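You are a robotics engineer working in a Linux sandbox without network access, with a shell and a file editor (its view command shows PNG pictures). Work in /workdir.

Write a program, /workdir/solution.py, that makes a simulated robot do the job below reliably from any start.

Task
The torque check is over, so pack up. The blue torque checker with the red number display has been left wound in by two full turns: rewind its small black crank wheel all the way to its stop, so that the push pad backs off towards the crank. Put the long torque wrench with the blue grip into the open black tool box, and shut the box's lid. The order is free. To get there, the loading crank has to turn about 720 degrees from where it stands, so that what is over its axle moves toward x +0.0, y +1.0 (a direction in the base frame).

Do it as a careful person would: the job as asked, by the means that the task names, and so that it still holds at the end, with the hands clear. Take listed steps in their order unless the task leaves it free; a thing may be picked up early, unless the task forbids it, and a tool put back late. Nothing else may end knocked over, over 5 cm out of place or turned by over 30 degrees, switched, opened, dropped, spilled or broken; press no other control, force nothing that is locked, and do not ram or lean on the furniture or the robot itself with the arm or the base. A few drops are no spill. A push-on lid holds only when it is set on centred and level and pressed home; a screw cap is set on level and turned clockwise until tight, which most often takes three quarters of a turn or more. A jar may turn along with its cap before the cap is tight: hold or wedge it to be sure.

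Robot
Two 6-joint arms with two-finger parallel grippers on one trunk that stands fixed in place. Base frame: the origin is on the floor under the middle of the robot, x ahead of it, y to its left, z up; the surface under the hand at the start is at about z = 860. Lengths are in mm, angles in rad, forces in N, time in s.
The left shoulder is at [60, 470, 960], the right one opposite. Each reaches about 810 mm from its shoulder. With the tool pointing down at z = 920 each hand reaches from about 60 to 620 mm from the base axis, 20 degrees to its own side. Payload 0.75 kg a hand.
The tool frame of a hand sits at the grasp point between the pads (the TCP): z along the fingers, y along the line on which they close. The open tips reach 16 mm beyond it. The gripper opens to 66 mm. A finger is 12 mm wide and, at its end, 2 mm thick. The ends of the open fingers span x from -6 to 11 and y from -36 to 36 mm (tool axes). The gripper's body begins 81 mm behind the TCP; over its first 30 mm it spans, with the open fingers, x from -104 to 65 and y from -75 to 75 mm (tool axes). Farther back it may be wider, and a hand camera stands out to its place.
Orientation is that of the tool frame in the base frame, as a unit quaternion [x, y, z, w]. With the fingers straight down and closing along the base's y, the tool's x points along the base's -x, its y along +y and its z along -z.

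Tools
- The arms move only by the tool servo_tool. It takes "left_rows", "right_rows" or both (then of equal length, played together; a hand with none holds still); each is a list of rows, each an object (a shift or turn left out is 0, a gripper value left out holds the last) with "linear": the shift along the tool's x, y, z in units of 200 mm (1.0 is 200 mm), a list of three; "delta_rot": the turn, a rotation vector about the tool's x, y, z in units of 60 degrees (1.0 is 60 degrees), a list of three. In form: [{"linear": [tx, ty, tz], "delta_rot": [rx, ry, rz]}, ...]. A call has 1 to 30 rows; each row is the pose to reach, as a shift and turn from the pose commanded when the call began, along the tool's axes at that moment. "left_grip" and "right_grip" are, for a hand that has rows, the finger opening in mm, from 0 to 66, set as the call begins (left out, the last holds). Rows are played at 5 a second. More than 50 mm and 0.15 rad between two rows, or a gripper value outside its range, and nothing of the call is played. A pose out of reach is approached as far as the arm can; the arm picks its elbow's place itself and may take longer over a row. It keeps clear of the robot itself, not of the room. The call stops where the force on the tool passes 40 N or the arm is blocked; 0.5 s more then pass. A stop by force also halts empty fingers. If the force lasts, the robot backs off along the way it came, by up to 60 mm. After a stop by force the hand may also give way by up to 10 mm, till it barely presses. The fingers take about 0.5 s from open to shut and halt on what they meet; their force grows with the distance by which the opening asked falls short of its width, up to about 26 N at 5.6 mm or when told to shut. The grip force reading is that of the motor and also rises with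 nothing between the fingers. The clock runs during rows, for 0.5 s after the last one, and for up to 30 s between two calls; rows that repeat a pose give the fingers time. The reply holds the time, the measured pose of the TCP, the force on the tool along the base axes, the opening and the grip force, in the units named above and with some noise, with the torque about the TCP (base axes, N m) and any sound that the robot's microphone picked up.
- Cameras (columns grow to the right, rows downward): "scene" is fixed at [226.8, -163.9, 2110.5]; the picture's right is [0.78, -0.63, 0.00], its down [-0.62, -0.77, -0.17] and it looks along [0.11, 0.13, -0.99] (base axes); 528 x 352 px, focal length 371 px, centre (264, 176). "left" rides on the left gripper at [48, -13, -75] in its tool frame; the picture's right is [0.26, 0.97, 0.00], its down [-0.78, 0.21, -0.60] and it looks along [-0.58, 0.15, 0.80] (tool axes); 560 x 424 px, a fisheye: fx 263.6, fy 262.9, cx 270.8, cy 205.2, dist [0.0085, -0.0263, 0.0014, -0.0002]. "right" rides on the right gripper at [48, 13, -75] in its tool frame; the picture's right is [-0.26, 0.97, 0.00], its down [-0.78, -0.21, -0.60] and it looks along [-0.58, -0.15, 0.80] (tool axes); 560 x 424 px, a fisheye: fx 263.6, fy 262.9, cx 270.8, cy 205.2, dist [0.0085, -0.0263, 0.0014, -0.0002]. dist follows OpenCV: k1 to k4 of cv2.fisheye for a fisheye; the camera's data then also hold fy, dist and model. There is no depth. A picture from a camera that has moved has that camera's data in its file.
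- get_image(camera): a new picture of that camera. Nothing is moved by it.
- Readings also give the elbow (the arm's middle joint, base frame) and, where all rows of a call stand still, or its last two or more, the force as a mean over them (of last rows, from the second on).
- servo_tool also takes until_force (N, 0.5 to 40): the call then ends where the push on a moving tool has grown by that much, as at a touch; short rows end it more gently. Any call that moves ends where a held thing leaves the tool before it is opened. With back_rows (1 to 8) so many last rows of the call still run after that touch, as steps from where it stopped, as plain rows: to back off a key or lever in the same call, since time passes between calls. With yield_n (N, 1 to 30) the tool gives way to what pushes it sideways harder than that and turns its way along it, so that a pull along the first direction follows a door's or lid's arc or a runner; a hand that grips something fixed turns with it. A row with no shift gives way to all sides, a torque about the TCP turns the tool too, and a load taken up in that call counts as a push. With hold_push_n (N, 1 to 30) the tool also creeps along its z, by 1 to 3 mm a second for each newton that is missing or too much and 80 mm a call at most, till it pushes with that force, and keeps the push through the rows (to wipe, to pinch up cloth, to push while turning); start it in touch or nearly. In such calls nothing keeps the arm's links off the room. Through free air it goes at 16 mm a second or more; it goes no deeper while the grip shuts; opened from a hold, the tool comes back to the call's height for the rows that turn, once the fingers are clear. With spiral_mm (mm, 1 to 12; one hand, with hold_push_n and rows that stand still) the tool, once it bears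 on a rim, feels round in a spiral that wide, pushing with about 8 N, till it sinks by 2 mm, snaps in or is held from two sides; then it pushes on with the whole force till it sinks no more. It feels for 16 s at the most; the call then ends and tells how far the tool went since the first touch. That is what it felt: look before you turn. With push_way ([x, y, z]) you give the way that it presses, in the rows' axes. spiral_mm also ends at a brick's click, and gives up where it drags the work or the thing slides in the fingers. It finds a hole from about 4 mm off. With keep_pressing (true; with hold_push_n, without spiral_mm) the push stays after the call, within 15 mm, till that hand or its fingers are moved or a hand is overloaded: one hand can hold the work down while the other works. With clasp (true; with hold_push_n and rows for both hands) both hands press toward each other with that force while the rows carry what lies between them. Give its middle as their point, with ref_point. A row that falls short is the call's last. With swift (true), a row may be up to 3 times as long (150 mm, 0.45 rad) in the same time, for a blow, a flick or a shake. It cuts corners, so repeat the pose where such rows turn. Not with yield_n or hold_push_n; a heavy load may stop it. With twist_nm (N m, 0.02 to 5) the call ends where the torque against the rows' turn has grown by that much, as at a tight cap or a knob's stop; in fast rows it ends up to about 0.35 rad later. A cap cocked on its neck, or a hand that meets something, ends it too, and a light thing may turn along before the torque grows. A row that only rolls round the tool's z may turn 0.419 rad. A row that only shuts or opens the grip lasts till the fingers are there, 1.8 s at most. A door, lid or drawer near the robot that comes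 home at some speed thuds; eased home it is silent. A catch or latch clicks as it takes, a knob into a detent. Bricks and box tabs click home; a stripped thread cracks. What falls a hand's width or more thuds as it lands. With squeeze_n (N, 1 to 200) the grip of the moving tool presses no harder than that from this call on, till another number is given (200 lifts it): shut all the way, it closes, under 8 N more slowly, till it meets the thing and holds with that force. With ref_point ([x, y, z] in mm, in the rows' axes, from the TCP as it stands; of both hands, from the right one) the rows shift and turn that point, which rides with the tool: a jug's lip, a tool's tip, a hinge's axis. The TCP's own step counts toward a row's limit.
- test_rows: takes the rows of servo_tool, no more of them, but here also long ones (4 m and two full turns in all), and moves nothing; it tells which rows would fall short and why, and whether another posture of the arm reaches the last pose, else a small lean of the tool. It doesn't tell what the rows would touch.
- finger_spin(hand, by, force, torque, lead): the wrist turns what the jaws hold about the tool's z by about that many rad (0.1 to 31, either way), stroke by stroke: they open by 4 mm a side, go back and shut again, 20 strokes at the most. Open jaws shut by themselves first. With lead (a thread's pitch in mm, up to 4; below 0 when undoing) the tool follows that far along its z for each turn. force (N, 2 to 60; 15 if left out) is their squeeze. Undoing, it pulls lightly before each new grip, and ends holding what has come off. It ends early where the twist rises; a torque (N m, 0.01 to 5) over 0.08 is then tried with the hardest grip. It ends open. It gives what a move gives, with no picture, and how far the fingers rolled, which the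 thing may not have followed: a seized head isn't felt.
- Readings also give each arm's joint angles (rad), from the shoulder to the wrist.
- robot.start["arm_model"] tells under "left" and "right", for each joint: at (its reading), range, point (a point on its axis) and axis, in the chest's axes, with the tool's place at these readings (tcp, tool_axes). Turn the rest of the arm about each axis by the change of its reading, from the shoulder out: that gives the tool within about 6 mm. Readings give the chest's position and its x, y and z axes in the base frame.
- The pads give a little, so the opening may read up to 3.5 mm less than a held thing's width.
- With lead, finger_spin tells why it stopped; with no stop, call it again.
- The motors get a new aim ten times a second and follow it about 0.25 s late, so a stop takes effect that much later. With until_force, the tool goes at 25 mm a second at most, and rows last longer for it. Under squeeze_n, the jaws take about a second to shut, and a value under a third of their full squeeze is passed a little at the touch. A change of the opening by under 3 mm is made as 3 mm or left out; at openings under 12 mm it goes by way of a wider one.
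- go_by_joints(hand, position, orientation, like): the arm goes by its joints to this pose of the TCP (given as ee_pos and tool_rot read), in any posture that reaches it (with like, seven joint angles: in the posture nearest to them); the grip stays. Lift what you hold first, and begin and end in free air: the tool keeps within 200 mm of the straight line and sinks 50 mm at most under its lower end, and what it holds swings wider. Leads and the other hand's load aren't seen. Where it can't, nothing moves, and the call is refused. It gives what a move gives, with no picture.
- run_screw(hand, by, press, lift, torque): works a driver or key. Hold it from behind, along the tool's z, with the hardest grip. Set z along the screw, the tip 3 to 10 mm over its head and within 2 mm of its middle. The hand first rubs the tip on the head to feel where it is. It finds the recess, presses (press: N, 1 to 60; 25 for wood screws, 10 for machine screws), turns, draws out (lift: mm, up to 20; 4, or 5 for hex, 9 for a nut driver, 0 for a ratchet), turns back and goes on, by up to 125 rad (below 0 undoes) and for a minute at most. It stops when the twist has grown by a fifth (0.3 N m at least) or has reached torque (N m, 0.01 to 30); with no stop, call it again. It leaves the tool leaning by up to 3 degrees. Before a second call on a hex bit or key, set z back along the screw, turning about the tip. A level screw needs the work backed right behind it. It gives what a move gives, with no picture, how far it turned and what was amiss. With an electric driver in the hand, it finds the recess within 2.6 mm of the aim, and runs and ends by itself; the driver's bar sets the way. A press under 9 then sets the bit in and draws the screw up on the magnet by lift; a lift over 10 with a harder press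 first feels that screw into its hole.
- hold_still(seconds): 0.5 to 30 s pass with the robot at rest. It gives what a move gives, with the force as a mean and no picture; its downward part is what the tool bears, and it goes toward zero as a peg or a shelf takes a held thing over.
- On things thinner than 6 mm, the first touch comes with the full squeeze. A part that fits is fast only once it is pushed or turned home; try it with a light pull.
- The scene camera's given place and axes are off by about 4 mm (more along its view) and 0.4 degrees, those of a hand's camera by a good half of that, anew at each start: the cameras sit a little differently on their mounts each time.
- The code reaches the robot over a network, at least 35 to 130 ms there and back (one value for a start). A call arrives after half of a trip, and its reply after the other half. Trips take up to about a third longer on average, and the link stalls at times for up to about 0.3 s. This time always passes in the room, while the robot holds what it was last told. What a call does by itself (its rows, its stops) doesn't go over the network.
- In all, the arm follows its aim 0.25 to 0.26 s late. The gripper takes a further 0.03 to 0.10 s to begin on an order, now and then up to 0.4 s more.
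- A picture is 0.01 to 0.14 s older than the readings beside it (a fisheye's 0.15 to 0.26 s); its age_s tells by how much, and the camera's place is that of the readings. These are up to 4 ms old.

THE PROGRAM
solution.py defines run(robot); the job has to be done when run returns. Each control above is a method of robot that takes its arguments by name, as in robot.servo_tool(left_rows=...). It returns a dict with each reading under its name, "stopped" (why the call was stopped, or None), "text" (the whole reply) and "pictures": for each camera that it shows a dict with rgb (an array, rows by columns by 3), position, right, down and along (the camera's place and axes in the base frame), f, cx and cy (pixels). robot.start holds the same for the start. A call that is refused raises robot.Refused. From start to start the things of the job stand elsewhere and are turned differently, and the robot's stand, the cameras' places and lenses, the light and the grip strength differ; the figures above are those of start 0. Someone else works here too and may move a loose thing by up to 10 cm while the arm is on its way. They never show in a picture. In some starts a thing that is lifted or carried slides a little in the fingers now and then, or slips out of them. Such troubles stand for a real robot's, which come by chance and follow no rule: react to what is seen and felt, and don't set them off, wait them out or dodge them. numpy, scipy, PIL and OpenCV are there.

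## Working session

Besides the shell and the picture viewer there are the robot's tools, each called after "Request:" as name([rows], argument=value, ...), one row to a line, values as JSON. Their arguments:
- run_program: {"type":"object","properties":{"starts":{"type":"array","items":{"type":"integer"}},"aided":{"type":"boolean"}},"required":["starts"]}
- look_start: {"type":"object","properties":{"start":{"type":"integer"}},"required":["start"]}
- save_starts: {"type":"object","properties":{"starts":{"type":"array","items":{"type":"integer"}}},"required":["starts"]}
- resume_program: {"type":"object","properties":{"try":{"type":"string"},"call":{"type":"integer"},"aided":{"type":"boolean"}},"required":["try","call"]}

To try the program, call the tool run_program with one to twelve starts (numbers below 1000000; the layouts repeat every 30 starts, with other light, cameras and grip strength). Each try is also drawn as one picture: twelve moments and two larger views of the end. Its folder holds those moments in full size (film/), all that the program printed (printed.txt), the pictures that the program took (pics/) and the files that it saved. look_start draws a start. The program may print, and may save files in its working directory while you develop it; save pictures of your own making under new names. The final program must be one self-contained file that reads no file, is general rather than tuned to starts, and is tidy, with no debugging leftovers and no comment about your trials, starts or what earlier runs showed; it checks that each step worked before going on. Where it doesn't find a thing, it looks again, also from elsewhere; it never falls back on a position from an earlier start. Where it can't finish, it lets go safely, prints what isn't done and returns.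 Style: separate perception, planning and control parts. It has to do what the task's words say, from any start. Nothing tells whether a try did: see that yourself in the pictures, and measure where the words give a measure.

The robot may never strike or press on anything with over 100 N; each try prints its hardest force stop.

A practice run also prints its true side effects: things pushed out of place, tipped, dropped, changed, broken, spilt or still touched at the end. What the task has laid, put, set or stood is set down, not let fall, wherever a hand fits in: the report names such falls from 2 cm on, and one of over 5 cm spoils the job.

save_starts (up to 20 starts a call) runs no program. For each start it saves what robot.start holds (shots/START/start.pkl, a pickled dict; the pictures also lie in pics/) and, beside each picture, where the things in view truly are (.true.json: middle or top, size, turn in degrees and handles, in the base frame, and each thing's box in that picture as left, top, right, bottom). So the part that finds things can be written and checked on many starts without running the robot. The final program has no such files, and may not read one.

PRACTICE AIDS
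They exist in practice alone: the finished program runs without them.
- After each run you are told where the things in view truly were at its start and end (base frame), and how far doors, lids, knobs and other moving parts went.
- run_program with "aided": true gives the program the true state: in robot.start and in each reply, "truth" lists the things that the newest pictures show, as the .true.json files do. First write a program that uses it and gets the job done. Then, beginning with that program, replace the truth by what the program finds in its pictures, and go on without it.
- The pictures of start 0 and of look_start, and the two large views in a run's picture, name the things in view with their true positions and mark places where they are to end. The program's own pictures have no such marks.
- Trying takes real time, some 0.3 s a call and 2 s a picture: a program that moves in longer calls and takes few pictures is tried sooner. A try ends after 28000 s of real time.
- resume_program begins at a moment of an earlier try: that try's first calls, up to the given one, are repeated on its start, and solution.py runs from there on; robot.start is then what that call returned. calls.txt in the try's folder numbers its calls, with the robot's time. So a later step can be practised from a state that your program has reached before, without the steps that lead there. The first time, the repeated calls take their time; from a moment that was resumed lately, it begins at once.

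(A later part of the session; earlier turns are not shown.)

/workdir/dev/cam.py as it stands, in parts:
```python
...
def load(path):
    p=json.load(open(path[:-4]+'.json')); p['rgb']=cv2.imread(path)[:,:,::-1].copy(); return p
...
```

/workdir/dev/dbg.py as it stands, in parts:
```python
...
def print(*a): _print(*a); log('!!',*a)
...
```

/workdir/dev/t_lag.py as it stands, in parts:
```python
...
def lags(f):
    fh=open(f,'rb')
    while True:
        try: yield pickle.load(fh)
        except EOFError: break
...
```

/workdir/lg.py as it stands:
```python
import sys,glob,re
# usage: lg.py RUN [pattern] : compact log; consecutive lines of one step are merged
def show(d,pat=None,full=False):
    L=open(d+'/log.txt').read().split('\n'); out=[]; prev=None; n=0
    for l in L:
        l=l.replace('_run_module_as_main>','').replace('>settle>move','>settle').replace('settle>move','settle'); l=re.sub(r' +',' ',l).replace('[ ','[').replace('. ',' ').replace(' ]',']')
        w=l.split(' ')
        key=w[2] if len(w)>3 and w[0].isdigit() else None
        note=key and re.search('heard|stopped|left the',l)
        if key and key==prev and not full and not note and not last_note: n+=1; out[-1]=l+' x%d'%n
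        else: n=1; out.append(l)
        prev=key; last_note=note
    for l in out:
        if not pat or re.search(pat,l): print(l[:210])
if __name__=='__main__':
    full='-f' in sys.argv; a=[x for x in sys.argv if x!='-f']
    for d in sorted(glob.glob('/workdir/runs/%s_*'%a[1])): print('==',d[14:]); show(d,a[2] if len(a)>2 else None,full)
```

```bash
cd /workdir; grep -n "" runs/039_start99/log.txt | cut -c1-250 | sed -n 140,260p; grep -n "" runs/039_start99/calls.txt | sed -n 125,150p | cut -c1-200
```

```text
140:222 r regrip>pinch>grip 4 [ 410.3 -145.8  870.5] o22.6 F [-1  0  0] e1.69  W[461, -124, 873] 179/0 p0 B[385, 165] 83 L105.0
141:224 r feel_for_grip>regrip>grip 4 [ 410.8 -145.7  871.1] o36.7 F [ 1 -1 -2] e1.69  W[461, -124, 873] 179/0 p0 B[385, 165] 83 L105.0
142:224 r feel_for_grip>regrip>move 1 [ 416.4 -146.8  874.5] o36.7 F [-6 -8 -3] e1.67  W[461, -124, 873] 179/0 p0 B[385, 165] 83 L105.0
143:226 r regrip>pinch>grip 4 [ 417.2 -146.4  875.7] o26.9 F [-3 -3  0] e1.66  W[461, -124, 873] 179/0 p0 B[385, 165] 83 L105.0
144:227 r regrip>pinch>touch_down 1 [ 418.4 -145.4  875.6] o26.9 F [-6 -7  5] e1.66  W[461, -124, 873] 179/0 p0 B[385, 165] 83 L105.0
145:228 r regrip>pinch>touch_down 1 [ 418.3 -146.   870.7] o26.9 F [2 3 6] e1.67  W[461, -124, 873] 179/0 p0 B[385, 165] 83 L105.0
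146:228 r regrip>pinch>touch_down 1 [ 418.3 -145.9  870.2] o26.5 F [ -8 -10   9] e1.67  W[461, -124, 873] 179/0 p0 B[385, 165] 83 L105.0
147:229 r pinch>touch_down>relax 1 [ 418.2 -144.9  870.3] o26.5 F [ 4  8 -2] e1.67  W[461, -124, 873] 179/0 p0 B[385, 165] 83 L105.0
148:231 r regrip>pinch>grip 4 [ 418.3 -145.1  870.3] o21.4 F [4 3 0] e1.67  W[461, -123, 873] 179/0 p0 B[385, 165] 83 L105.0
149:233 r take>regrip>grip 4 [ 418.1 -145.1  870.4] o36.7 F [ 2  3 -3] e1.67  W[460, -123, 873] 179/0 p0 B[385, 165] 83 L105.0
150:234 r take>regrip>move 4 [ 449.9 -149.9  877.3] o36.7 F [-11 -11   3] e1.60  W[460, -123, 873] 179/0 p0 B[385, 165] 83 L105.0
151:236 r regrip>pinch>grip 4 [ 450.6 -149.1  877.8] o26.5 F [-8 -7  3] e1.59  W[460, -123, 873] 179/0 p0 B[385, 165] 83 L105.0
152:236 r regrip>pinch>touch_down 1 [ 451.6 -148.3  877. ] o26.5 F [-7 -9  5] e1.59  W[460, -123, 873] 179/0 p0 B[385, 165] 83 L105.0
153:237 r regrip>pinch>touch_down 1 [ 452.  -147.4  874.1] o26.5 F [1 3 6] e1.59  W[460, -123, 873] 179/0 p0 B[385, 165] 83 L105.0
154:238 r regrip>pinch>touch_down 1 [ 451.7 -147.9  870.2] o26.5 F [1 2 8] e1.60  W[460, -123, 873] 179/0 p0 B[385, 165] 83 L105.0
155:239 r regrip>pinch>touch_down 1 [ 452.  -147.6  870.1] o25.7 F [-2  1 12] e1.60  W[460, -123, 873] 179/0 p0 B[385, 165] 83 L105.0
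156:240 r pinch>touch_down>relax 1 [ 451.8 -147.2  870.5] o26.5 F [ 4  2 -3] e1.60  W[460, -123, 873] 179/0 p0 B[385, 165] 83 L105.0
157:241 r regrip>pinch>grip 4 [ 451.9 -147.1  870.6] o15.6 F [ 7  9 -1] e1.60  W[460, -124, 873] 179/0 p0 B[385, 165] 83 L105.0
158:244 r lift>move 10 [ 451.1 -145.5  979.7] o15.6 F [  1   1 -15] e1.46  W[462, -128, 985] 178/1 p1 B[385, 165] 83 L105.0
159:  # held_wrench_droop 0
160:257 r carry_over_box>travel>travel 53 [ 387.3  172.  1090.3] o15.6 F [-17 -26 -12] e0.47  W[378, 197, 1081] -96/23 p14 B[385, 165] 83 L105.0
161:  # find_box [377.1 177.7 860. ] 83.1 lid 105 w125 q0.52  w76 q0.33 
162:  # held_wrench_slide -15.403506628545697 w36 q0.83 [-15.4  -22.25   0.     0.01   0.  ]
163:262 r carry_over_box>travel>travel 9 [ 380.4  165.  1056.3] o15.6 F [-18 -29 -12] e0.54  W[371, 189, 1043] -94/14 p10 B[385, 165] 83 L105.0 stopped in row 8 (right hand): the force on the tool passed its limit at 40 N (the reading
164:263 r carry_over_box>travel>travel 7 [ 376.6  164.1 1046.1] o15.6 F [-18 -27 -10] e0.56  W[366, 188, 1032] -94/12 p9 B[385, 165] 83 L105.0 stopped in row 5 (right hand): the force on the tool passed its limit at 40 N (the reading
165:!! Trouble: the right arm was stopped: stopped in row 5 (right hand): the force on the tool passed its limit at 40 N (the readings are from after the stop); the commanded pose is now the measured one
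166:266 r put_back>travel>travel 56 [ 369.9  165.  1037. ] o15.6 F [-10 -12  -5] e0.58  W[360, 188, 1022] -95/10 p7 B[385, 165] 83 L105.0 stopped in row 6 (right hand): the force on the tool passed its limit at 40 N (the reading
167:267 r put_back>travel>travel 55 [ 364.   163.6 1022.9] o15.6 F [-18 -28 -10] e0.60  W[354, 186, 1008] -95/7 p5 B[385, 165] 83 L105.0 stopped in row 6 (right hand): the force on the tool passed its limit at 40 N (the reading
168:!! Trouble: the right arm was stopped: stopped in row 6 (right hand): the force on the tool passed its limit at 40 N (the readings are from after the stop); the commanded pose is now the measured one
169:270 r put_back>travel>travel 53 [ 362.5  164.8 1009.9] o15.6 F [-16 -25  -9] e0.64  W[353, 187, 996] -97/7 p5 B[385, 165] 83 L105.0 stopped in row 6 (right hand): the force on the tool passed its limit at 40 N (the reading
170:272 r put_back>travel>travel 52 [ 362.1  166.5 1003.2] o15.6 F [-4 -5 -3] e0.66  W[352, 189, 989] -98/7 p5 B[385, 165] 83 L105.0 stopped in row 6 (right hand): the force on the tool passed its limit at 40 N (the reading
171:!! Trouble: the right arm was stopped: stopped in row 6 (right hand): the force on the tool passed its limit at 40 N (the readings are from after the stop); the commanded pose is now the measured one
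172:276 r put_back>travel>travel 48 [363.7 160.3 990.4] o15.6 F [ -8 -13  -5] e0.68  W[354, 182, 977] -99/5 p3 B[385, 165] 83 L105.0 stopped in row 7 (right hand): the force on the tool passed its limit at 40 N (the reading
173:278 r put_back>travel>travel 47 [365.  156.7 985.3] o15.6 F [ -6 -10  -4] e0.68  W[356, 178, 971] -100/4 p1 B[385, 165] 83 L105.0 stopped in row 6 (right hand): the force on the tool passed its limit at 40 N (the reading
174:!! Trouble: the right arm was stopped: stopped in row 6 (right hand): the force on the tool passed its limit at 40 N (the readings are from after the stop); the commanded pose is now the measured one
175:!! Trouble: there is no free way for the arm
176:!! Trouble: there is no free way for the arm
177:!! Trouble: there is no free way for the arm
178:!! Trouble: there is no free way for the arm
179:!! Trouble: there is no free way for the arm
180:!! Trouble: there is no free way for the arm
181:293 r give_up>set_down>touch_down 1 [365.6 158.  981.7] o15.6 F [11 16  1] e0.69  W[356, 180, 968] -100/4 p2 B[385, 165] 83 L105.0
182:294 r give_up>set_down>touch_down 1 [365.4 158.3 979.8] o15.6 F [ 9 15  0] e0.70  W[356, 180, 966] -100/4 p2 B[385, 165] 83 L105.0
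183:295 r give_up>set_down>touch_down 1 [365.2 158.2 976.2] o15.6 F [ 9 15 -1] e0.71  W[355, 180, 962] -100/4 p2 B[385, 165] 83 L105.0
184:296 r give_up>set_down>touch_down 1 [364.8 158.3 973.9] o15.6 F [ 8 12  1] e0.72  W[355, 180, 960] -100/4 p2 B[385, 165] 83 L105.0
185:296 r give_up>set_down>touch_down 1 [364.8 158.7 973. ] o15.6 F [ 8 11  0] e0.72  W[354, 181, 959] -100/4 p2 B[385, 165] 83 L105.0
186:297 r give_up>set_down>touch_down 1 [365.2 158.9 972. ] o15.6 F [ 6 10  1] e0.73  W[355, 181, 958] -100/5 p3 B[385, 165] 83 L105.0
187:298 r give_up>set_down>touch_down 1 [365.3 159.4 970.9] o15.6 F [5 8 2] e0.73  W[355, 182, 957] -100/5 p3 B[385, 165] 83 L105.0
188:299 r give_up>set_down>touch_down 1 [365.7 159.8 970.5] o15.6 F [ 9 11  6] e0.74  W[355, 182, 957] -100/4 p3 B[385, 165] 83 L105.0
189:300 r give_up>set_down>touch_down 1 [366.8 160.  971. ] o15.6 F [11 14 11] e0.75  W[355, 182, 957] -101/5 p4 B[385, 165] 83 L105.0
190:301 r set_down>touch_down>relax 3 [367.2 160.8 974.4] o15.6 F [ 3  2 -7] e0.74  W[356, 184, 961] -101/5 p4 B[385, 165] 83 L105.0
191:302 r give_up>set_down>grip 4 [367.  161.9 978.1] o39.8 F [ 4  9 -4] e0.74  W[378, 181, 878] -104/90 p1 B[385, 165] 83 L105.0
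192:304 r give_up>leave>grip 4 [367.1 162.  979.1] o39.8 F [ 6  9 -5] e0.74  W[378, 181, 878] -104/90 p1 B[385, 165] 83 L105.0
193:307 r give_up>leave>move 14 [ 366.8  162.  1053.2] o39.8 F [-5 -9 -9] e0.56  W[378, 181, 878] -104/90 p1 B[385, 165] 83 L105.0
194:322 r withdraw>travel>travel 62 [ 294.8 -472.5 1159.7] o39.8 F [11  0  8] e1.42  W[378, 181, 878] -104/90 p1 B[385, 165] 83 L105.0
195:  # plan_cranking 14 left [45. 90.]
196:323 l sight>grip 4 [ 300.4  469.4 1158.5] o65.9 F [0 0 0] e1.39  W[378, 181, 878] -104/90 p1 B[385, 165] 83 L105.0
197:326 l sight>travel>travel 10 [ 424.   496.  1011.8] o65.9 F [2 1 6] e1.63  C0.0 peg[13.1 -9.9 96.6]
198:  # sight_crank [474.5 422.3 920.6] a2 true [470.0, 420.0, 915.0] w185 q0.58 [474.55 422.31 920.59  -0.01  -0.03  -0.06  -0.08]
199:333 l stroke>grip 4 [ 424.4  496.5 1009.6] o0.0 F [-5 -4  1] e1.63  C0.0 peg[ 13.7 -10.7  95.4]
200:336 l stroke>travel>travel 14 [ 415.   448.3 1015. ] o0.0 F [14  8  0] e1.73  C0.0 peg[-26.6  -0.3  66.8]
201:338 l stroke>settle>move 8 [425.9 397.5 965.9] o0.0 F [1 2 6] e1.84  C0.0 peg[-27.1  -1.8  -4.6]
202:340 l stroke>drive 3 [427.4 411.4 967.7] o0.0 F [-13  -6   0] e1.81  C0.3 peg[-18.6   1.7   6.2]
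203:341 l stroke>drive 3 [427.7 424.6 967.4] o0.0 F [-14  -6   3] e1.80  C18.9 peg[-18.3   2.4   8.8]
204:342 l stroke>drive 3 [428.4 439.5 960.9] o0.0 F [ 2  3 14] e1.80  C42.8 peg[-17.3   3.5  10.4]
205:344 l stroke>drive 3 [427.2 444.8 943.7] o0.0 F [ 2 -1  9] e1.81  C73.5 peg[-19.7   1.5   6.5]
206:345 l stroke>drive 3 [427.8 444.9 929.5] o0.0 F [1 1 9] e1.83  C96.0 peg[-20.3   1.9   5.6]
207:346 l stroke>drive 3 [428.1 444.3 925.8] o0.0 F [0 2 9] e1.84  C102.8 peg[-20.2   2.3   6. ]
208:347 l stroke>relax 1 [427.9 444.1 925.6] o0.0 F [-5 -2 -4] e1.84  C103.3 peg[-20.2   2.1   5.7]
209:349 l stroke>move 6 [415.4 494.5 973.5] o0.0 F [  1   0 -10] e1.73  C103.3 peg[-19.5   1.4  76.3]
210:350 l sight>grip 4 [416.3 496.3 974.8] o65.9 F [ 1  0 -8] e1.72  C103.3 peg[-18.5   2.5  78.4]
211:354 l sight>travel>travel 13 [ 425.7  497.9 1013.5] o65.9 F [-13  -5  -2] e1.62  C103.3 peg[ 16.8  44.6 104.9]
212:  # sight_crank [473.1 421.4 922.4] a100 true [470.0, 420.0, 915.0] w188 q0.55 [473.12 421.38 922.4   -0.01  -0.02  -0.06  -0.1 ]
213:361 l stroke>grip 4 [ 427.4  498.2 1014. ] o35.9 F [-8 -3  0] e1.61  C103.3 peg[ 19.5  44.8 105. ]
214:364 l stroke>travel>travel 15 [ 462.   468.1 1010.6] o35.9 F [-15  -5  -2] e1.38  C103.3 peg[-63.   34.6  83.6]
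215:367 l stroke>settle>move 8 [462.4 418.  961.9] o35.9 F [3 2 6] e1.53  C103.3 peg[-64.2  35.4  13.7]
216:368 l stroke>grip 4 [462.6 417.5 961.6] o13.3 F [3 2 6] e1.53  C103.2 peg[-64.   36.4  12.7]
217:370 l stroke>drive 3 [463.1 422.7 962.8] o12.9 F [-12 -12  -2] e1.51  C110.3 peg[-63.   37.4  20.7]
218:371 l stroke>drive 3 [463.5 433.6 962.5] o12.9 F [-16 -12   2] e1.50  C125.1 peg[-58.   37.7  36.6]
219:372 l stroke>drive 3 [463.3 445.7 956.3] o12.9 F [-14 -11   5] e1.49  C144.8 peg[-45.6  36.9  53.4]
220:373 l stroke>drive 3 [463.5 455.8 944.3] o12.9 F [ 2 -2 12] e1.50  C167.3 peg[-24.7  36.8  64.4]
221:374 l stroke>drive 3 [463.6 460.3 925.8] o13.3 F [ 2  1 12] e1.52  C194.5 peg[ 3.6 36.2 66.7]
222:376 l stroke>drive 3 [463.6 459.3 918.4] o13.3 F [ 3  3 13] e1.54  C205.1 peg[13.8 36.6 63.3]
223:376 l stroke>relax 1 [463.7 459.5 917.8] o12.9 F [-4  0  0] e1.54  C205.8 peg[14.7 36.5 63.1]
224:378 l stroke>grip 4 [463.8 459.3 917.9] o35.9 F [ 4  2 -1] e1.54  C205.8 peg[14.4 36.7 63. ]
225:380 l stroke>move 6 [464.9 509.3 965.7] o35.9 F [ 0 -1 -8] e1.38  C205.8 peg[ 15.1  37.4 132.4]
226:382 l sight>grip 4 [465.1 510.3 966.8] o65.9 F [ 2  0 -6] e1.38  C205.8 peg[ 15.1  37.9 133.8]
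227:385 l sight>travel>travel 13 [ 424.6  498.1 1011. ] o65.9 F [14  7  0] e1.63  C205.8 peg[ 24.5  25.6 154.3]
228:  # sight_crank [472.9 421.  921.7] a-152 true [470.0, 420.0, 915.0] w188 q0.55 [472.89 420.98 921.65  -0.01  -0.02  -0.06  -0.09]
229:392 l stroke>grip 4 [ 424.2  497.8 1011.6] o35.9 F [ 7  2 -3] e1.63  C205.8 peg[ 24.5  26.3 154.5]
230:396 l stroke>travel>travel 14 [ 463.   467.6 1008.3] o35.9 F [-15  -5  -4] e1.38  C205.8 peg[-43.8  35.1 133.3]
231:398 l stroke>settle>move 7 [461.7 416.9 959. ] o35.9 F [2 1 7] e1.54  C205.8 peg[-45.3  34.6  62.3]
232:399 l stroke>grip 4 [463.  416.4 958.3] o13.3 F [-1  0  5] e1.54  C205.7 peg[-44.8  36.6  61.2]
233:400 l stroke>drive 3 [463.1 422.8 960.4] o12.9 F [-11 -12  -4] e1.52  C215.6 peg[-35.4  36.1  68.2]
234:402 l stroke>drive 3 [463.2 432.7 961.1] o12.9 F [-14 -13   1] e1.50  C229.7 peg[-20.7  35.6  77.2]
235:403 l stroke>drive 3 [463.3 443.6 956.4] o12.9 F [-10 -11   2] e1.50  C246.7 peg[ 0.4 35.1 79. ]
236:404 l stroke>drive 3 [463.6 454.7 944.1] o12.9 F [ 2 -3 12] e1.50  C271.3 peg[29.8 35.  69.8]
237:405 l stroke>drive 3 [463.6 459.6 926.5] o12.9 F [ 2 -1 13] e1.52  C298.3 peg[54.6 34.7 46.6]
238:407 l stroke>drive 3 [463.7 458.7 916.8] o13.3 F [ 0  2 13] e1.54  C312.5 peg[62.1 35.3 30.5]
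239:407 l stroke>relax 1 [463.6 458.6 916.5] o12.9 F [-12  -6  -5] e1.53  C312.8 peg[62.6 34.6 30.1]
240:409 l stroke>grip 4 [463.9 458.8 916.8] o35.9 F [-7 -3 -3] e1.53  C312.7 peg[62.4 35.1 30.4]
241:411 l stroke>move 6 [464.9 508.7 963.7] o35.9 F [ 0 -1 -9] e1.38  C312.7 peg[64.1 35.5 99.1]
242:412 l sight>grip 4 [465.  509.7 965.6] o65.9 F [ 2  0 -7] e1.38  C312.7 peg[ 63.9  36.  100.8]
243:416 l sight>travel>travel 13 [ 425.2  497.2 1011.9] o65.9 F [15  8  0] e1.62  C312.7 peg[ 19.5 -21.  123.1]
244:  # sight_crank [472.3 420.8 921.3] a-40 true [470.0, 420.0, 915.0] w188 q0.54 [472.35 420.77 921.26  -0.01  -0.02  -0.06  -0.1 ]
245:423 l stroke>grip 4 [ 424.7  497.4 1011.8] o35.9 F [12  6 -2] e1.63  C312.7 peg[ 19.4 -21.1 123.2]
246:426 l stroke>travel>travel 14 [ 462.7  491.3 1007.2] o35.9 F [-15  -6  -3] e1.34  C312.7 peg[ 21.   35.  117.2]
247:428 l stroke>settle>move 8 [462.4 440.1 956.2] o35.9 F [0 1 6] e1.52  C312.7 peg[20.3 35.3 44.9]
248:430 l stroke>grip 4 [463.  439.6 956.1] o13.3 F [2 2 6] e1.52  C312.5 peg[20.3 35.9 44.4]
249:431 l stroke>drive 3 [463.2 441.9 954.8] o12.9 F [-10 -12   3] e1.50  C316.2 peg[23.  34.7 43.7]
250:432 l stroke>drive 3 [463.2 449.7 948.3] o12.9 F [ 4 -8 10] e1.51  C332.0 peg[31.4 34.9 34.6]
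251:434 l stroke>drive 3 [463.6 456.5 935.1] o12.9 F [ 5 -5 12] e1.51  C354.7 peg[39.6 35.  18.3]
252:435 l stroke>drive 3 [463.6 457.3 919.7] o13.3 F [ 3  0 14] e1.54  C378.0 peg[39.6 35.5 -1.1]
253:436 l stroke>relax 1 [463.7 457.2 919.2] o12.9 F [-2 -1 -2] e1.54  C378.6 peg[40.2 35.2 -1.5]
254:437 l stroke>grip 4 [463.9 457.2 919.4] o35.9 F [-2  0 -2] e1.54  C378.6 peg[39.9 35.7 -1.4]
255:439 l stroke>move 6 [464.6 508.1 967.6] o35.9 F [ 1 -1 -9] e1.38  C378.6 peg[41.6 36.  68.7]
256:441 l sight>grip 4 [464.2 508.8 969. ] o65.9 F [ 0  0 -8] e1.37  C378.6 peg[41.  35.4 70.3]
257:444 l sight>travel>travel 13 [ 423.8  497.1 1012.8] o65.9 F [15  7  1] e1.63  C378.6 peg[12.6 -1.  91.8]
258:  # sight_crank [472.6 421.1 921.7] a18 true [470.0, 420.0, 915.0] w188 q0.57 [472.56 421.09 921.73  -0.01  -0.02  -0.06  -0.1 ]
259:451 l stroke>grip 4 [ 423.3  497.4 1013.3] o0.0 F [ 7  3 -3] e1.63  C378.6 peg[12.3 -0.9 92.4]
260:455 l stroke>travel>travel 14 [ 412.1  457.3 1019. ] o0.0 F [14  7  0] e1.72  C378.6 peg[-31.8  -2.8  70.3]
125:125 235.6 s servo_tool
126:126 236.4 s servo_tool
127:127 237.3 s servo_tool
128:128 238.1 s servo_tool
129:129 239.0 s servo_tool
130:130 239.8 s servo_tool
131:131 241.4 s servo_tool
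132:132 241.6 s get_image
133:133 244.3 s servo_tool
134:134 244.4 s get_image
135:135 251.3 s servo_tool
136:136 256.6 s servo_tool
137:137 256.8 s get_image
138:138 261.6 s servo_tool
139:139 263.2 s servo_tool
140:140 265.6 s servo_tool
141:141 267.3 s servo_tool
142:142 270.3 s servo_tool
143:143 272.0 s servo_tool
144:144 276.0 s servo_tool
145:145 277.8 s servo_tool
146:146 292.9 s servo_tool
147:147 293.8 s servo_tool
148:148 294.6 s servo_tool
149:149 295.5 s servo_tool
150:150 296.3 s servo_tool
```

```bash
cd /workdir; cat dev/offl.py; ls dev; ls runs | wc -l; cat > /tmp/t1.py <<'E'
import pickle,numpy as np
np.set_printoptions(precision=3,suppress=True,linewidth=200)
f=open('/workdir/runs/039_start99/lags.pkl','rb'); R=[]
while True:
    try: R.append(pickle.load(f))
    except EOFError: break
for r in R:
    if 'carry_over_box' in r[1] or 'put_back' in r[1]:
        side,st,ok,q0,qs,qc,q1,sense,op,pose,F=r
        print(st,ok,F); print(' q0',q0); print(qs[:4]); print(' last',qs[-3:]); print(' cmd',qc,' got',q1,' sense',sense)
E
python /tmp/t1.py | head -60
```

```text
import sys,pickle,json,time; sys.path.insert(0,'/tmp'); sys.path.insert(0,'/workdir/dev')
import numpy as np
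from sol import *
from cam import truth_of
np.set_printoptions(precision=2,suppress=True,linewidth=220)
def things(th):
    lid=th['tool box lid']; c=np.array(th['tool box']['centre'])
    box=Box(flat_pose(c[0],c[1],BENCH,rad(th['tool box']['yaw'])),rad(lid['now']))
    w=th['torque wrench']; wr=Wrench(flat_pose(*w['centre'],rad(w['yaw'])))
    ch=Checker(frame(th['loading crank']['pivot']))
    return box,wr,ch
def start(s): return pickle.load(open(f'/workdir/shots/{s}/start.pkl','rb'))
def kins_of(st):
    kins={s:Kinematics(st['arm_model'][s],np.array(st['chest position'])) for s in('left','right')}
    q={s:kins[s].joints(frame(st[s+'_ee_pos'],Rotation.from_quat(st[s+'_tool_rot']).as_matrix())) for s in kins}
    return kins,q
other={'left':'right','right':'left'}
import cv2
from cam import load,gamma
sys.path.insert(0,'/workdir'); from mont import mont
NOSPH=np.zeros((0,4))
def robot_spheres(st):
    kins,q=kins_of(st)
    return np.vstack([np.column_stack(arm_spheres(kins[s],q[s],hand_spheres(66,True))) for s in kins])
def overlay(view,model,values,k=2.5,size=(400,400),centre=None,g=0.7):
    poses=model.poses(np.array(values,float)); solids=model.solids(np.array(values,float)); inv=np.linalg.inv(view.pose)
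    pts=[]
    for pose,o in zip(poses,model.outlines):
        o=view.unhidden(pose,o,solids)
        if not len(o): continue
        c,w=view.agreement(pose[None],o,1.2)
        p=carry(inv@pose,o['at']); R=(inv@pose)[:3,:3]; n=unit(np.cross(o['along']@R.T,p)); n*=np.where((n*(o['out']@R.T)).sum(1)<0,-1,1)[:,None]
        u=np.stack(view.pixels(p+n*o['radius'][:,None]),-1); m=w[0]>0
        pts+=list(zip(u[m],c[0][m]))
    if centre is None: a=np.array([p[0] for p in pts]); centre=(a.min(0)+a.max(0))/2
    M=np.array([[k,0,size[0]/2-centre[0]*k],[0,k,size[1]/2-centre[1]*k]])
    im=gamma(cv2.warpAffine(np.ascontiguousarray(view.picture['rgb'][:,:,::-1]),M,size,flags=cv2.INTER_CUBIC),g)
    for u,c in pts:
        v=M@[u[0],u[1],1]; cv2.circle(im,(int(v[0]*16),int(v[1]*16)),24,(0,255,0) if c>0.3 else (0,255,255) if c>0 else (0,0,255),-1,cv2.LINE_AA,4)
    return im
def wrist_view(path,side,opening):
    p=load(path); cam=frame(p['position'],np.column_stack([p[k] for k in('right','down','along')]))
    sg=-1 if side=='left' else 1
    inT=frame((48,13*sg,-75),Rotation.from_matrix(np.column_stack([(-0.26*sg,0.97,0),(-0.78,-0.21*sg,-0.60),(-0.58,-0.15*sg,0.80)])).as_matrix())
    tool=cam@np.linalg.inv(inT); f=finger_spheres(opening)
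    return View(p,np.column_stack([carry(tool,f[:,:3]),f[:,3]])),tool
cam.py
dbg.py
kin.py
lib0.py
mk_carry.py
none.py
offl.py
scenes.py
t_41.py
t_a.py
t_b.py
t_bend.py
t_blank.py
t_box.py
t_boxq.py
t_c.py
t_cal.py
t_cal2.py
t_cal3.py
t_cal4.py
t_chk.py
t_col.py
t_crank.py
t_d.py
t_dbg.py
t_find.py
t_find2.py
t_grey.py
t_grey2.py
t_half.py
t_held.py
t_held2.py
t_held3.py
t_held4.py
t_held5.py
t_held6.py
t_in.py
t_in2.py
t_lag.py
t_lint.py
t_look.py
t_look2.py
t_marg.py
t_pl5.py
t_plan.py
t_probe.py
t_rand.py
t_reg.py
t_shut.py
t_shut2.py
t_still.py
t_wr.py
t_x.py
t_x2.py
t_zoom.py
x_back.py
x_bal.py
x_crank.py
x_fr.py
x_fr2.py
x_hold.py
x_in.py
x_lay.py
x_lid.py
x_rim.py
x_views.py
117
['work', 'carry_over_box', 'travel', 'travel', 'follow'] True [-16.7 -25.5 -12.2]
 q0 [ 0.914  0.273  1.66  -0.791  0.9    1.482]
[[ 0.921  0.277  1.613 -0.748  0.92   1.42 ]
 [ 0.929  0.28   1.566 -0.704  0.941  1.358]
 [ 0.936  0.284  1.519 -0.66   0.961  1.296]
 [ 0.944  0.288  1.472 -0.616  0.982  1.234]]
 last [[ 1.053  0.653  0.783  0.162  0.666 -0.384]
 [ 1.047  0.7    0.734  0.251  0.658 -0.49 ]
 [ 1.042  0.746  0.686  0.339  0.649 -0.597]]
 cmd [ 1.042  0.731  0.671  0.35   0.636 -0.601]  got [ 1.045  0.756  0.668  0.326  0.654 -0.587]  sense [-1.  1. -1.  1. -1. -1.]
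['work', 'carry_over_box', 'travel', 'travel', 'follow'] False [-17.8 -28.6 -12.3]
 q0 [ 1.045  0.756  0.668  0.326  0.654 -0.587]
[[ 1.029  0.74   0.7    0.423  0.68  -0.628]
 [ 1.012  0.724  0.732  0.52   0.707 -0.669]
 [ 0.996  0.708  0.764  0.617  0.733 -0.71 ]]
 last [[ 1.029  0.74   0.7    0.423  0.68  -0.628]
 [ 1.012  0.724  0.732  0.52   0.707 -0.669]
 [ 0.996  0.708  0.764  0.617  0.733 -0.71 ]]
 cmd [ 1.018  0.761  0.732  0.486  0.714 -0.659]  got [ 1.018  0.761  0.732  0.486  0.714 -0.659]  sense [0. 0. 0. 0. 0. 0.]
['work', 'carry_over_box', 'travel', 'travel', 'follow'] False [-18.1 -26.9 -10.4]
 q0 [ 1.018  0.761  0.732  0.486  0.714 -0.659]
[[ 0.996  0.708  0.764  0.617  0.733 -0.71 ]]
 last [[ 0.996  0.708  0.764  0.617  0.733 -0.71 ]]
 cmd [ 1.011  0.762  0.76   0.548  0.718 -0.689]  got [ 1.011  0.762  0.76   0.548  0.718 -0.689]  sense [0. 0. 0. 0. 0. 0.]
['is_done', 'put_back', 'travel', 'travel', 'follow'] False [-10.3 -12.5  -5.1]
 q0 [ 1.011  0.762  0.76   0.548  0.718 -0.689]
[[ 1.025  0.713  0.794  0.523  0.725 -0.628]
 [ 1.039  0.664  0.828  0.498  0.731 -0.567]
 [ 1.053  0.615  0.863  0.472  0.738 -0.506]
 [ 1.009  0.571  0.889  0.505  0.749 -0.462]]
 last [[ 0.881  0.255  1.61  -0.604  0.88   1.262]
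 [ 0.897  0.263  1.636 -0.701  0.892  1.371]
 [ 0.912  0.272  1.661 -0.798  0.903  1.481]]
 cmd [ 1.023  0.763  0.772  0.521  0.726 -0.645]  got [ 1.023  0.763  0.772  0.521  0.726 -0.645]  sense [0. 0. 0. 0. 0. 0.]
['is_done', 'put_back', 'travel', 'travel', 'follow'] False [-17.8 -27.7 -10.3]
 q0 [ 1.023  0.763  0.772  0.521  0.726 -0.645]
[[ 1.039  0.664  0.828  0.498  0.731 -0.567]
 [ 1.053  0.615  0.863  0.472  0.738 -0.506]
 [ 1.009  0.571  0.889  0.505  0.749 -0.462]
 [ 0.966  0.527  0.916  0.539  0.761 -0.419]]
 last [[ 0.881  0.255  1.61  -0.604  0.88   1.262]
 [ 0.897  0.263  1.636 -0.701  0.892  1.371]
 [ 0.912  0.272  1.661 -0.798  0.903  1.481]]
 cmd [ 1.03   0.766  0.793  0.51   0.74  -0.61 ]  got [ 1.03   0.766  0.793  0.51   0.74  -0.61 ]  sense [0. 0. 0. 0. 0. 0.]
['is_done', 'put_back', 'travel', 'travel', 'follow'] False [-16.3 -24.9  -9.2]
 q0 [ 1.03   0.766  0.793  0.51   0.74  -0.61 ]
[[ 1.044  0.732  0.837  0.475  0.684 -0.561]
 [ 1.059  0.698  0.88   0.44   0.628 -0.512]
 [ 1.073  0.664  0.923  0.405  0.571 -0.463]
 [ 1.088  0.63   0.967  0.37   0.515 -0.414]]
 last [[ 0.905  0.245  1.634 -0.651  0.856  1.239]
 [ 0.909  0.258  1.648 -0.724  0.88   1.36 ]
 [ 0.912  0.272  1.661 -0.798  0.903  1.481]]
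 cmd [ 1.042  0.765  0.832  0.479  0.697 -0.572]  got [ 1.042  0.765  0.832  0.479  0.697 -0.572]  sense [0. 0. 0. 0. 0. 0.]
['is_done', 'put_back', 'travel', 'travel', 'follow'] False [-3.5 -4.6 -2.8]
 q0 [ 1.042  0.765  0.832  0.479  0.697 -0.572]
[[ 1.059  0.698  0.88   0.44   0.628 -0.512]
 [ 1.073  0.664  0.923  0.405  0.571 -0.463]
 [ 1.088  0.63   0.967  0.37   0.515 -0.414]
 [ 1.103  0.596  1.01   0.334  0.459 -0.364]]
```

```bash
cd /workdir; for r in 035 036 037 038 039; do python lg.py $r 'carry_over_box|held_wrench_slide|lay_in_box>set_down>grip' ; done | cut -c1-175 | grep -v '^$' | head -150
```

```text
== 036_start104
112 r carry_over_box>travel>travel 47 [368.5 -64.1 1069.2] o14.4 F [-15 -19 -15] e0.78 W[368, -57, 1065] -96/7 p7 B[363, -80] -90 L105.0
 # held_wrench_slide -2.246137445268382 w32 q0.74 [-2.25 1.24 0 -0.07 0]
132 r lay_in_box>set_down>grip 4 [368.1 -83 880.7] o30.1 F [5 5 -1] e1.17 W[365, -74, 877] -94/0 p0 B[363, -80] -90 L105.0
== 036_start122
94 r carry_over_box>travel>travel 44 [409.7 98 1084.6] o15.2 F [-17 -21 -9] e0.76 W[406, 102, 1071] 86/26 p20 B[406, 97] 85 L105.0
 # held_wrench_slide -1.1079748985021602 w56 q0.69 [-1.11 0.13 0 0.03 0]
118 r lay_in_box>set_down>grip 4 [411.1 91.8 889.6] o30.1 F [-7 -9 -2] e0.83 W[403, 92, 877] 86/0 p0 B[406, 97] 85 L105.0
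== 036_start131
99 r carry_over_box>travel>travel 41 [328.9 111.2 1085] o15.4 F [-13 -20 -10] e0.82 W[328, 118, 1079] -91/22 p21 B[319, 112] 89 L105.0
 # held_wrench_slide 6.288882878030421 w36 q0.84 [6.29 3.98 0 -0 0]
123 r lay_in_box>set_down>grip 4 [329.2 111 885.4] o30.5 F [2 6 2] e0.87 W[330, 115, 877] -91/0 p0 B[319, 112] 89 L105.0
== 036_start37
100 r carry_over_box>travel>travel 43 [408.3 -39.5 1067.4] o15.5 F [-17 -17 -13] e0.86 W[411, -36, 1060] -94/14 p13 B[395, -60] -97 L105.0
 # held_wrench_slide -4.6914835318531125 w30 q0.79 [-4.69 13.27 0 0.07 0]
117 r lay_in_box>set_down>grip 4 [408.6 -59.6 885] o30.3 F [2 4 -1] e1.18 W[410, -58, 877] -94/0 p0 B[395, -60] -97 L105.0
== 036_start41
86 r carry_over_box>travel>travel 37 [323.9 115.5 1105.1] o15.4 F [-12 -17 -9] e0.91 W[323, 127, 1103] -91/28 p28 B[319, 112] 89 L105.0
 # held_wrench_slide -9.681165291709377 w34 q0.80 [-9.68 0.92 0 -0.02 0]
107 r lay_in_box>set_down>grip 4 [324.9 106.5 884.6] o30.4 F [-5 -10 -1] e0.88 W[324, 117, 877] -91/0 p0 B[319, 112] 89 L105.0
== 036_start44
88 r carry_over_box>travel>travel 32 [352.6 -60.5 1069.8] o15.5 F [-13 -13 -11] e1.13 W[351, -53, 1063] -95/12 p10 B[363, -80] -90 L105.0
 # held_wrench_slide -5.454423496289465 w55 q0.59 [-5.45 -12.47 0 -0.06 0]
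104 r lay_in_box>set_down>grip 4 [354.5 -80.3 884.6] o29.6 F [0 2 -4] e1.43 W[353, -72, 877] -93/0 p0 B[363, -80] -90 L105.0
== 036_start94
136 r carry_over_box>travel>travel 34 [434 -8 1105.4] o15.6 F [-23 -15 -12] e0.81 W[432, 0, 1100] -88/31 p26 B[440, 9] 91 L105.0
 # held_wrench_slide 2.0938094054229195 w40 q0.81 [2.09 0.63 0 0.01 0]
159 r lay_in_box>set_down>grip 4 [436.8 -3.4 886.7] o30.3 F [-6 -5 -1] e0.85 W[430, 1, 877] -89/0 p0 B[440, 9] 91 L105.0
== 036_start96
409 r carry_over_box>travel>travel 79 [405.5 146 1084.3] o15.4 F [-20 -25 -12] e0.50 W[401, 165, 1081] -101/161 p17 B[404, 151] -101 L105.0
 # held_wrench_slide -8.730096229387454 w50 q0.84 [-8.73 -7.64 0 0.03 0]
433 r lay_in_box>set_down>grip 4 [404.7 129.6 886.6] o30.4 F [-6 -8 -1] e0.64 W[403, 145, 877] -100/180 p0 B[404, 151] -101 L105.0
== 037_start60
84 r carry_over_box>travel>travel 26 [466 -217.2 1071] o15.1 F [-18 -14 -14] e0.93 W[460, -218, 1063] -19/17 p13 B[447, -216] -18 L105.0
 # held_wrench_slide -5.645107971922881 w39 q0.71 [-5.65 0.27 0 -0.01 0]
101 r lay_in_box>set_down>grip 4 [461.3 -212.5 885.1] o29.7 F [-3 -3 -3] e1.26 W[452, -213, 877] -19/0 p0 B[447, -216] -18 L105.0
== 037_start63
246 r carry_over_box>travel>travel 67 [343.7 74.4 1090.2] o15.3 F [-16 -23 -14] e0.77 W[346, 82, 1086] -91/19 p18 B[329, 70] -90 L105.0
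 # held_wrench_slide -2.9554240786745716 w52 q0.72 [-2.96 13.97 0 0.01 0]
267 r lay_in_box>set_down>grip 4 [346.9 65.4 882] o30.4 F [-1 -2 -3] e0.92 W[348, 71, 877] -90/0 p0 B[329, 70] -90 L105.0
== 037_start68
486 r carry_over_box>travel>travel 51 [446.7 104.2 1104.5] o15.0 F [-21 -22 -10] e0.68 W[452, 113, 1110] -89/36 p25 B[423, 189] -80 L105.0
 # held_wrench_slide -11.114537712510876 w50 q0.67 [-11.11 11.68 0 -0.03 0]
== 037_start70
194 r carry_over_box>travel>travel 33 [464.9 -77.3 1067.1] o15.4 F [-19 -13 -13] e0.77 W[465, -68, 1064] -103/15 p11 B[470, -84] 79 L105.0
 # held_wrench_slide 4.2213248929460345 w26 q0.76 [4.22 5.27 0 -0.01 0]
214 r lay_in_box>set_down>grip 4 [460.3 -95.5 885.5] o30.2 F [0 0 -2] e1.09 W[459, -88, 877] -104/0 p0 B[470, -84] 79 L105.0
== 037_start72
90 r carry_over_box>travel>travel 44 [419.7 28.3 1060.8] o15.4 F [-19 -20 -12] e0.75 W[416, 45, 1059] -86/13 p13 B[414, 20] -90 L105.0
 # held_wrench_slide -8.083307703341033 w44 q0.79 [-8.08 3.76 0 0.06 0]
111 r lay_in_box>set_down>grip 4 [424.2 5.3 882.1] o30.4 F [0 1 -3] e1.06 W[419, 23, 877] -86/0 p0 B[414, 20] -90 L105.0
== 037_start73
95 r carry_over_box>travel>travel 41 [419.8 -5.1 1108] o15.6 F [-19 -13 -12] e0.87 W[418, 4, 1104] -87/27 p26 B[411, 2] -86 L105.0
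 # held_wrench_slide -4.058634263987444 w45 q0.79 [-4.06 3.6 0 -0.01 0]
114 r lay_in_box>set_down>grip 4 [422.6 -6.1 883.6] o30.2 F [-2 -2 -2] e0.96 W[420, 1, 877] -87/0 p0 B[411, 2] -86 L105.0
== 037_start75
174 r carry_over_box>travel>travel 73 [427.2 110.3 1093.2] o15.5 F [-20 -21 -11] e0.61 W[421, 113, 1088] 82/22 p20 B[431, 106] -98 L105.0
 # held_wrench_slide 4.210420756810851 w51 q0.72 [4.21 9.48 0 -0 0]
197 r lay_in_box>set_down>grip 4 [429.7 99.7 883.5] o30.4 F [-6 -8 -2] e0.73 W[426, 101, 877] 82/0 p0 B[431, 106] -98 L105.0
== 037_start77
90 r carry_over_box>travel>travel 60 [392 111.5 1085.7] o15.4 F [-18 -20 -10] e0.77 W[391, 109, 1074] 89/26 p24 B[388, 107] 85 L105.0
 # held_wrench_slide -2.7681056875989665 w44 q0.74 [-2.77 3.32 0 0 0]
112 r lay_in_box>set_down>grip 4 [394.3 107.2 889.1] o30.5 F [-11 -14 -2] e0.82 W[394, 101, 877] 88/0 p0 B[388, 107] 85 L105.0
== 038_start105
292 r carry_over_box>travel>travel 52 [428 100.6 1111.5] o15.4 F [-17 -18 -6] e0.77 W[423, 106, 1107] 84/29 p28 B[431, 106] -98 L105.0
 # held_wrench_slide 7.054061590482007 w61 q0.74 [7.05 6.13 0 0.03 0]
315 r lay_in_box>set_down>grip 4 [427.8 96.6 881.6] o30.5 F [-4 -5 -1] e0.71 W[423, 102, 877] 84/0 p0 B[431, 106] -98 L105.0
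== 038_start65
102 r carry_over_box>travel>travel 88 [461.9 123.1 1084.6] o15.4 F [0 -1 -2] e0.48 W[470, 128, 1091] -107/21 p21 B[464, 134] -103 L105.0 stopped in row 26 (right hand): the fo
103 r carry_over_box>travel>travel 3 [462.5 127.2 1098.1] o15.4 F [-22 -26 -13] e0.46 W[471, 131, 1106] -106/24 p23 B[464, 134] -103 L105.0
 # held_wrench_slide -3.9143942393399715 w34 q0.85 [-3.91 0.15 0 -0.05 0]
123 r lay_in_box>set_down>grip 4 [461.4 118.8 915.1] o30.2 F [16 23 -3] e0.54 W[492, 118, 878] -108/90 p1 B[464, 134] -103 L105.0
== 038_start68
206 r carry_over_box>travel>travel 63 [434.1 100.5 1107] o15.4 F [-24 -24 -13] e0.58 W[438, 108, 1115] -89/31 p30 B[424, 110] -88 L105.0
 # held_wrench_slide -12.017458553523987 w59 q0.66 [-12.02 10.98 0 -0.01 0]
232 r lay_in_box>set_down>grip 4 [438.3 88.3 879.8] o30.4 F [-6 -8 -2] e0.63 W[441, 97, 877] -89/0 p0 B[424, 110] -88 L105.0
== 038_start69
229 r carry_over_box>travel>travel 58 [383.9 148.9 1087.1] o15.4 F [-20 -26 -13] e0.57 W[374, 173, 1073] -93/16 p13 B[383, 161] 83 L105.0
 # held_wrench_slide -5.4937497238953465 w40 q0.85 [-5.49 -14.12 0 0.06 0]
251 r lay_in_box>set_down>grip 4 [382.7 135.1 895] o30.4 F [-8 -12 -5] e0.67 W[375, 154, 877] -92/0 p0 B[383, 161] 83 L105.0
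== 038_start76
173 r carry_over_box>travel>travel 46 [474.8 -94.2 1069.2] o15.1 F [-15 -20 -12] e0.65 W[472, -89, 1063] -31/24 p16 B[456, -112] -35 L105.0
 # held_wrench_slide -12.232427963250467 w37 q0.72 [-12.23 14.21 0 0.07 0]
194 r lay_in_box>set_down>grip 4 [475.7 -92.7 889.5] o30.1 F [-3 -3 -4] e1.08 W[472, -82, 877] -31/0 p0 B[456, -112] -35 L105.0
== 038_start78
100 r carry_over_box>travel>travel 55 [438.4 -50.7 1075.3] o15.2 F [-12 -11 -9] e0.88 W[437, -50, 1067] 64/23 p20 B[431, -70] 58 L105.0
 # held_wrench_slide 1.017000787911249 w47 q0.78 [1.02 3.71 0 0.1 0]
118 r lay_in_box>set_down>grip 4 [433.7 -62.1 887.4] o30.0 F [0 2 -3] e1.14 W[429, -62, 877] 63/0 p0 B[431, -70] 58 L105.0
== 038_start93
118 r carry_over_box>travel>travel 44 [333.5 59.1 1109.5] o15.1 F [-9 -14 -9] e0.82 W[336, 66, 1100] -90/33 p28 B[329, 70] -90 L105.0
 # held_wrench_slide -1.4555848151764588 w32 q0.86 [-1.46 4.75 0 0.01 0]
139 r lay_in_box>set_down>grip 4 [334.3 58.5 888.7] o30.1 F [-3 -6 -4] e0.81 W[340, 60, 877] -90/0 p0 B[329, 70] -90 L105.0
== 038_start98
152 r carry_over_box>travel>travel 50 [415.5 96.4 1105.4] o15.4 F [-21 -22 -11] e0.72 W[420, 102, 1112] -89/30 p29 B[424, 110] -88 L105.0
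 # held_wrench_slide -2.3492067472814075 w36 q0.85 [-2.35 -2.44 0 -0.02 0]
178 r lay_in_box>set_down>grip 4 [420.8 95.6 878.5] o30.4 F [-1 -1 0] e0.68 W[425, 102, 877] -89/0 p0 B[424, 110] -88 L105.0
== 039_start102
122 r carry_over_box>travel>travel 45 [405 33.9 1065.4] o15.4 F [-19 -21 -13] e0.79 W[402, 49, 1063] -86/13 p13 B[414, 20] -90 L105.0
 # held_wrench_slide -7.946098201452786 w36 q0.83 [-7.95 -11.05 0 0.04 0]
141 r lay_in_box>set_down>grip 4 [408.8 11.3 882.3] o30.5 F [2 2 -4] e1.09 W[404, 26, 877] -86/0 p0 B[414, 20] -90 L105.0
== 039_start125
137 r carry_over_box>travel>travel 60 [465.3 128.6 1083.4] o15.5 F [-23 -25 -11] e0.58 W[476, 132, 1092] -105/22 p22 B[464, 134] -103 L105.0
 # held_wrench_slide -1.007570154588887 w36 q0.88 [-1.01 11.04 0 -0.03 0]
161 r lay_in_box>set_down>grip 4 [467.3 117.1 876.5] o30.2 F [-2 -4 -1] e0.66 W[475, 123, 877] -105/0 p0 B[464, 134] -103 L105.0
== 039_start61
96 r carry_over_box>travel>travel 30 [416.7 -42.3 1068.9] o15.6 F [-17 -13 -8] e0.97 W[410, -37, 1047] 106/13 p12 B[421, -66] -74 L105.0
 # held_wrench_slide 16.594511937454605 w58 q0.71 [16.59 9.08 0 -0 0]
112 r lay_in_box>set_down>grip 4 [424.8 -71.1 897.4] o29.4 F [9 6 -4] e1.25 W[417, -71, 877] 107/0 p0 B[421, -66] -74 L105.0
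== 039_start62
84 r carry_over_box>travel>travel 39 [414.3 94.3 1109.5] o15.2 F [-18 -18 -10] e0.85 W[409, 94, 1089] 87/38 p36 B[406, 97] 85 L105.0
 # held_wrench_slide -13.53156018431071 w44 q0.76 [-13.53 2.36 0 -0 0]
103 r lay_in_box>set_down>grip 4 [415.7 100.8 890.2] o30.3 F [-9 -10 -3] e0.76 W[408, 92, 877] 86/0 p0 B[406, 97] 85 L105.0
== 039_start67
86 r carry_over_box>travel>travel 37 [390.2 -41.2 1067.3] o15.4 F [-16 -16 -14] e0.95 W[393, -37, 1057] -95/11 p11 B[395, -60] -97 L105.0
 # held_wrench_slide -1.1784990346185413 w26 q0.82 [-1.18 -0.99 0 0.06 0]
102 r lay_in_box>set_down>grip 4 [391.2 -56.5 887.9] o30.4 F [-6 -7 -4] e1.22 W[394, -54, 877] -95/0 p0 B[395, -60] -97 L105.0
== 039_start74
83 r carry_over_box>travel>travel 49 [361.7 -61.3 1069.5] o14.5 F [-16 -19 -16] e0.79 W[362, -51, 1066] -95/10 p9 B[363, -80] -90 L105.0
 # held_wrench_slide -8.308690623820933 w61 q0.52 [-8.31 -4.31 0 -0.06 0]
104 r lay_in_box>set_down>grip 4 [360.8 -88.8 880.9] o30.2 F [3 5 -4] e1.21 W[359, -78, 877] -94/0 p0 B[363, -80] -90 L105.0
== 039_start95
84 r carry_over_box>travel>travel 59 [459 131.5 1079.5] o15.5 F [-22 -25 -10] e0.60 W[470, 135, 1087] -105/22 p21 B[464, 134] -103 L105.0
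 # held_wrench_slide -3.7006032254219585 w40 q0.84 [-3.7 8.04 0 -0.03 0]
88 r carry_over_box>travel>travel 3 [448.9 130.6 1080] o15.5 F [-23 -23 -10] e0.54 W[458, 135, 1088] -105/23 p22 B[464, 134] -103 L105.0
 # held_wrench_slide 2.1824547612832674 w63 q0.63 [2.18 7.98 0 -0.04 0]
112 r lay_in_box>set_down>grip 4 [446.4 122.8 874.5] o30.5 F [2 4 1] e0.60 W[453, 131, 877] -105/0 p0 B[464, 134] -103 L105.0
== 039_start99
257 r carry_over_box>travel>travel 53 [387.3 172 1090.3] o15.6 F [-17 -26 -12] e0.47 W[378, 197, 1081] -96/23 p14 B[385, 165] 83 L105.0
 # held_wrench_slide -15.403506628545697 w36 q0.83 [-15.4 -22.25 0 0.01 0]
262 r carry_over_box>travel>travel 9 [380.4 165 1056.3] o15.6 F [-18 -29 -12] e0.54 W[371, 189, 1043] -94/14 p10 B[385, 165] 83 L105.0 stopped in row 8 (right hand): the force
263 r carry_over_box>travel>travel 7 [376.6 164.1 1046.1] o15.6 F [-18 -27 -10] e0.56 W[366, 188, 1032] -94/12 p9 B[385, 165] 83 L105.0 stopped in row 5 (right hand): the forc
```

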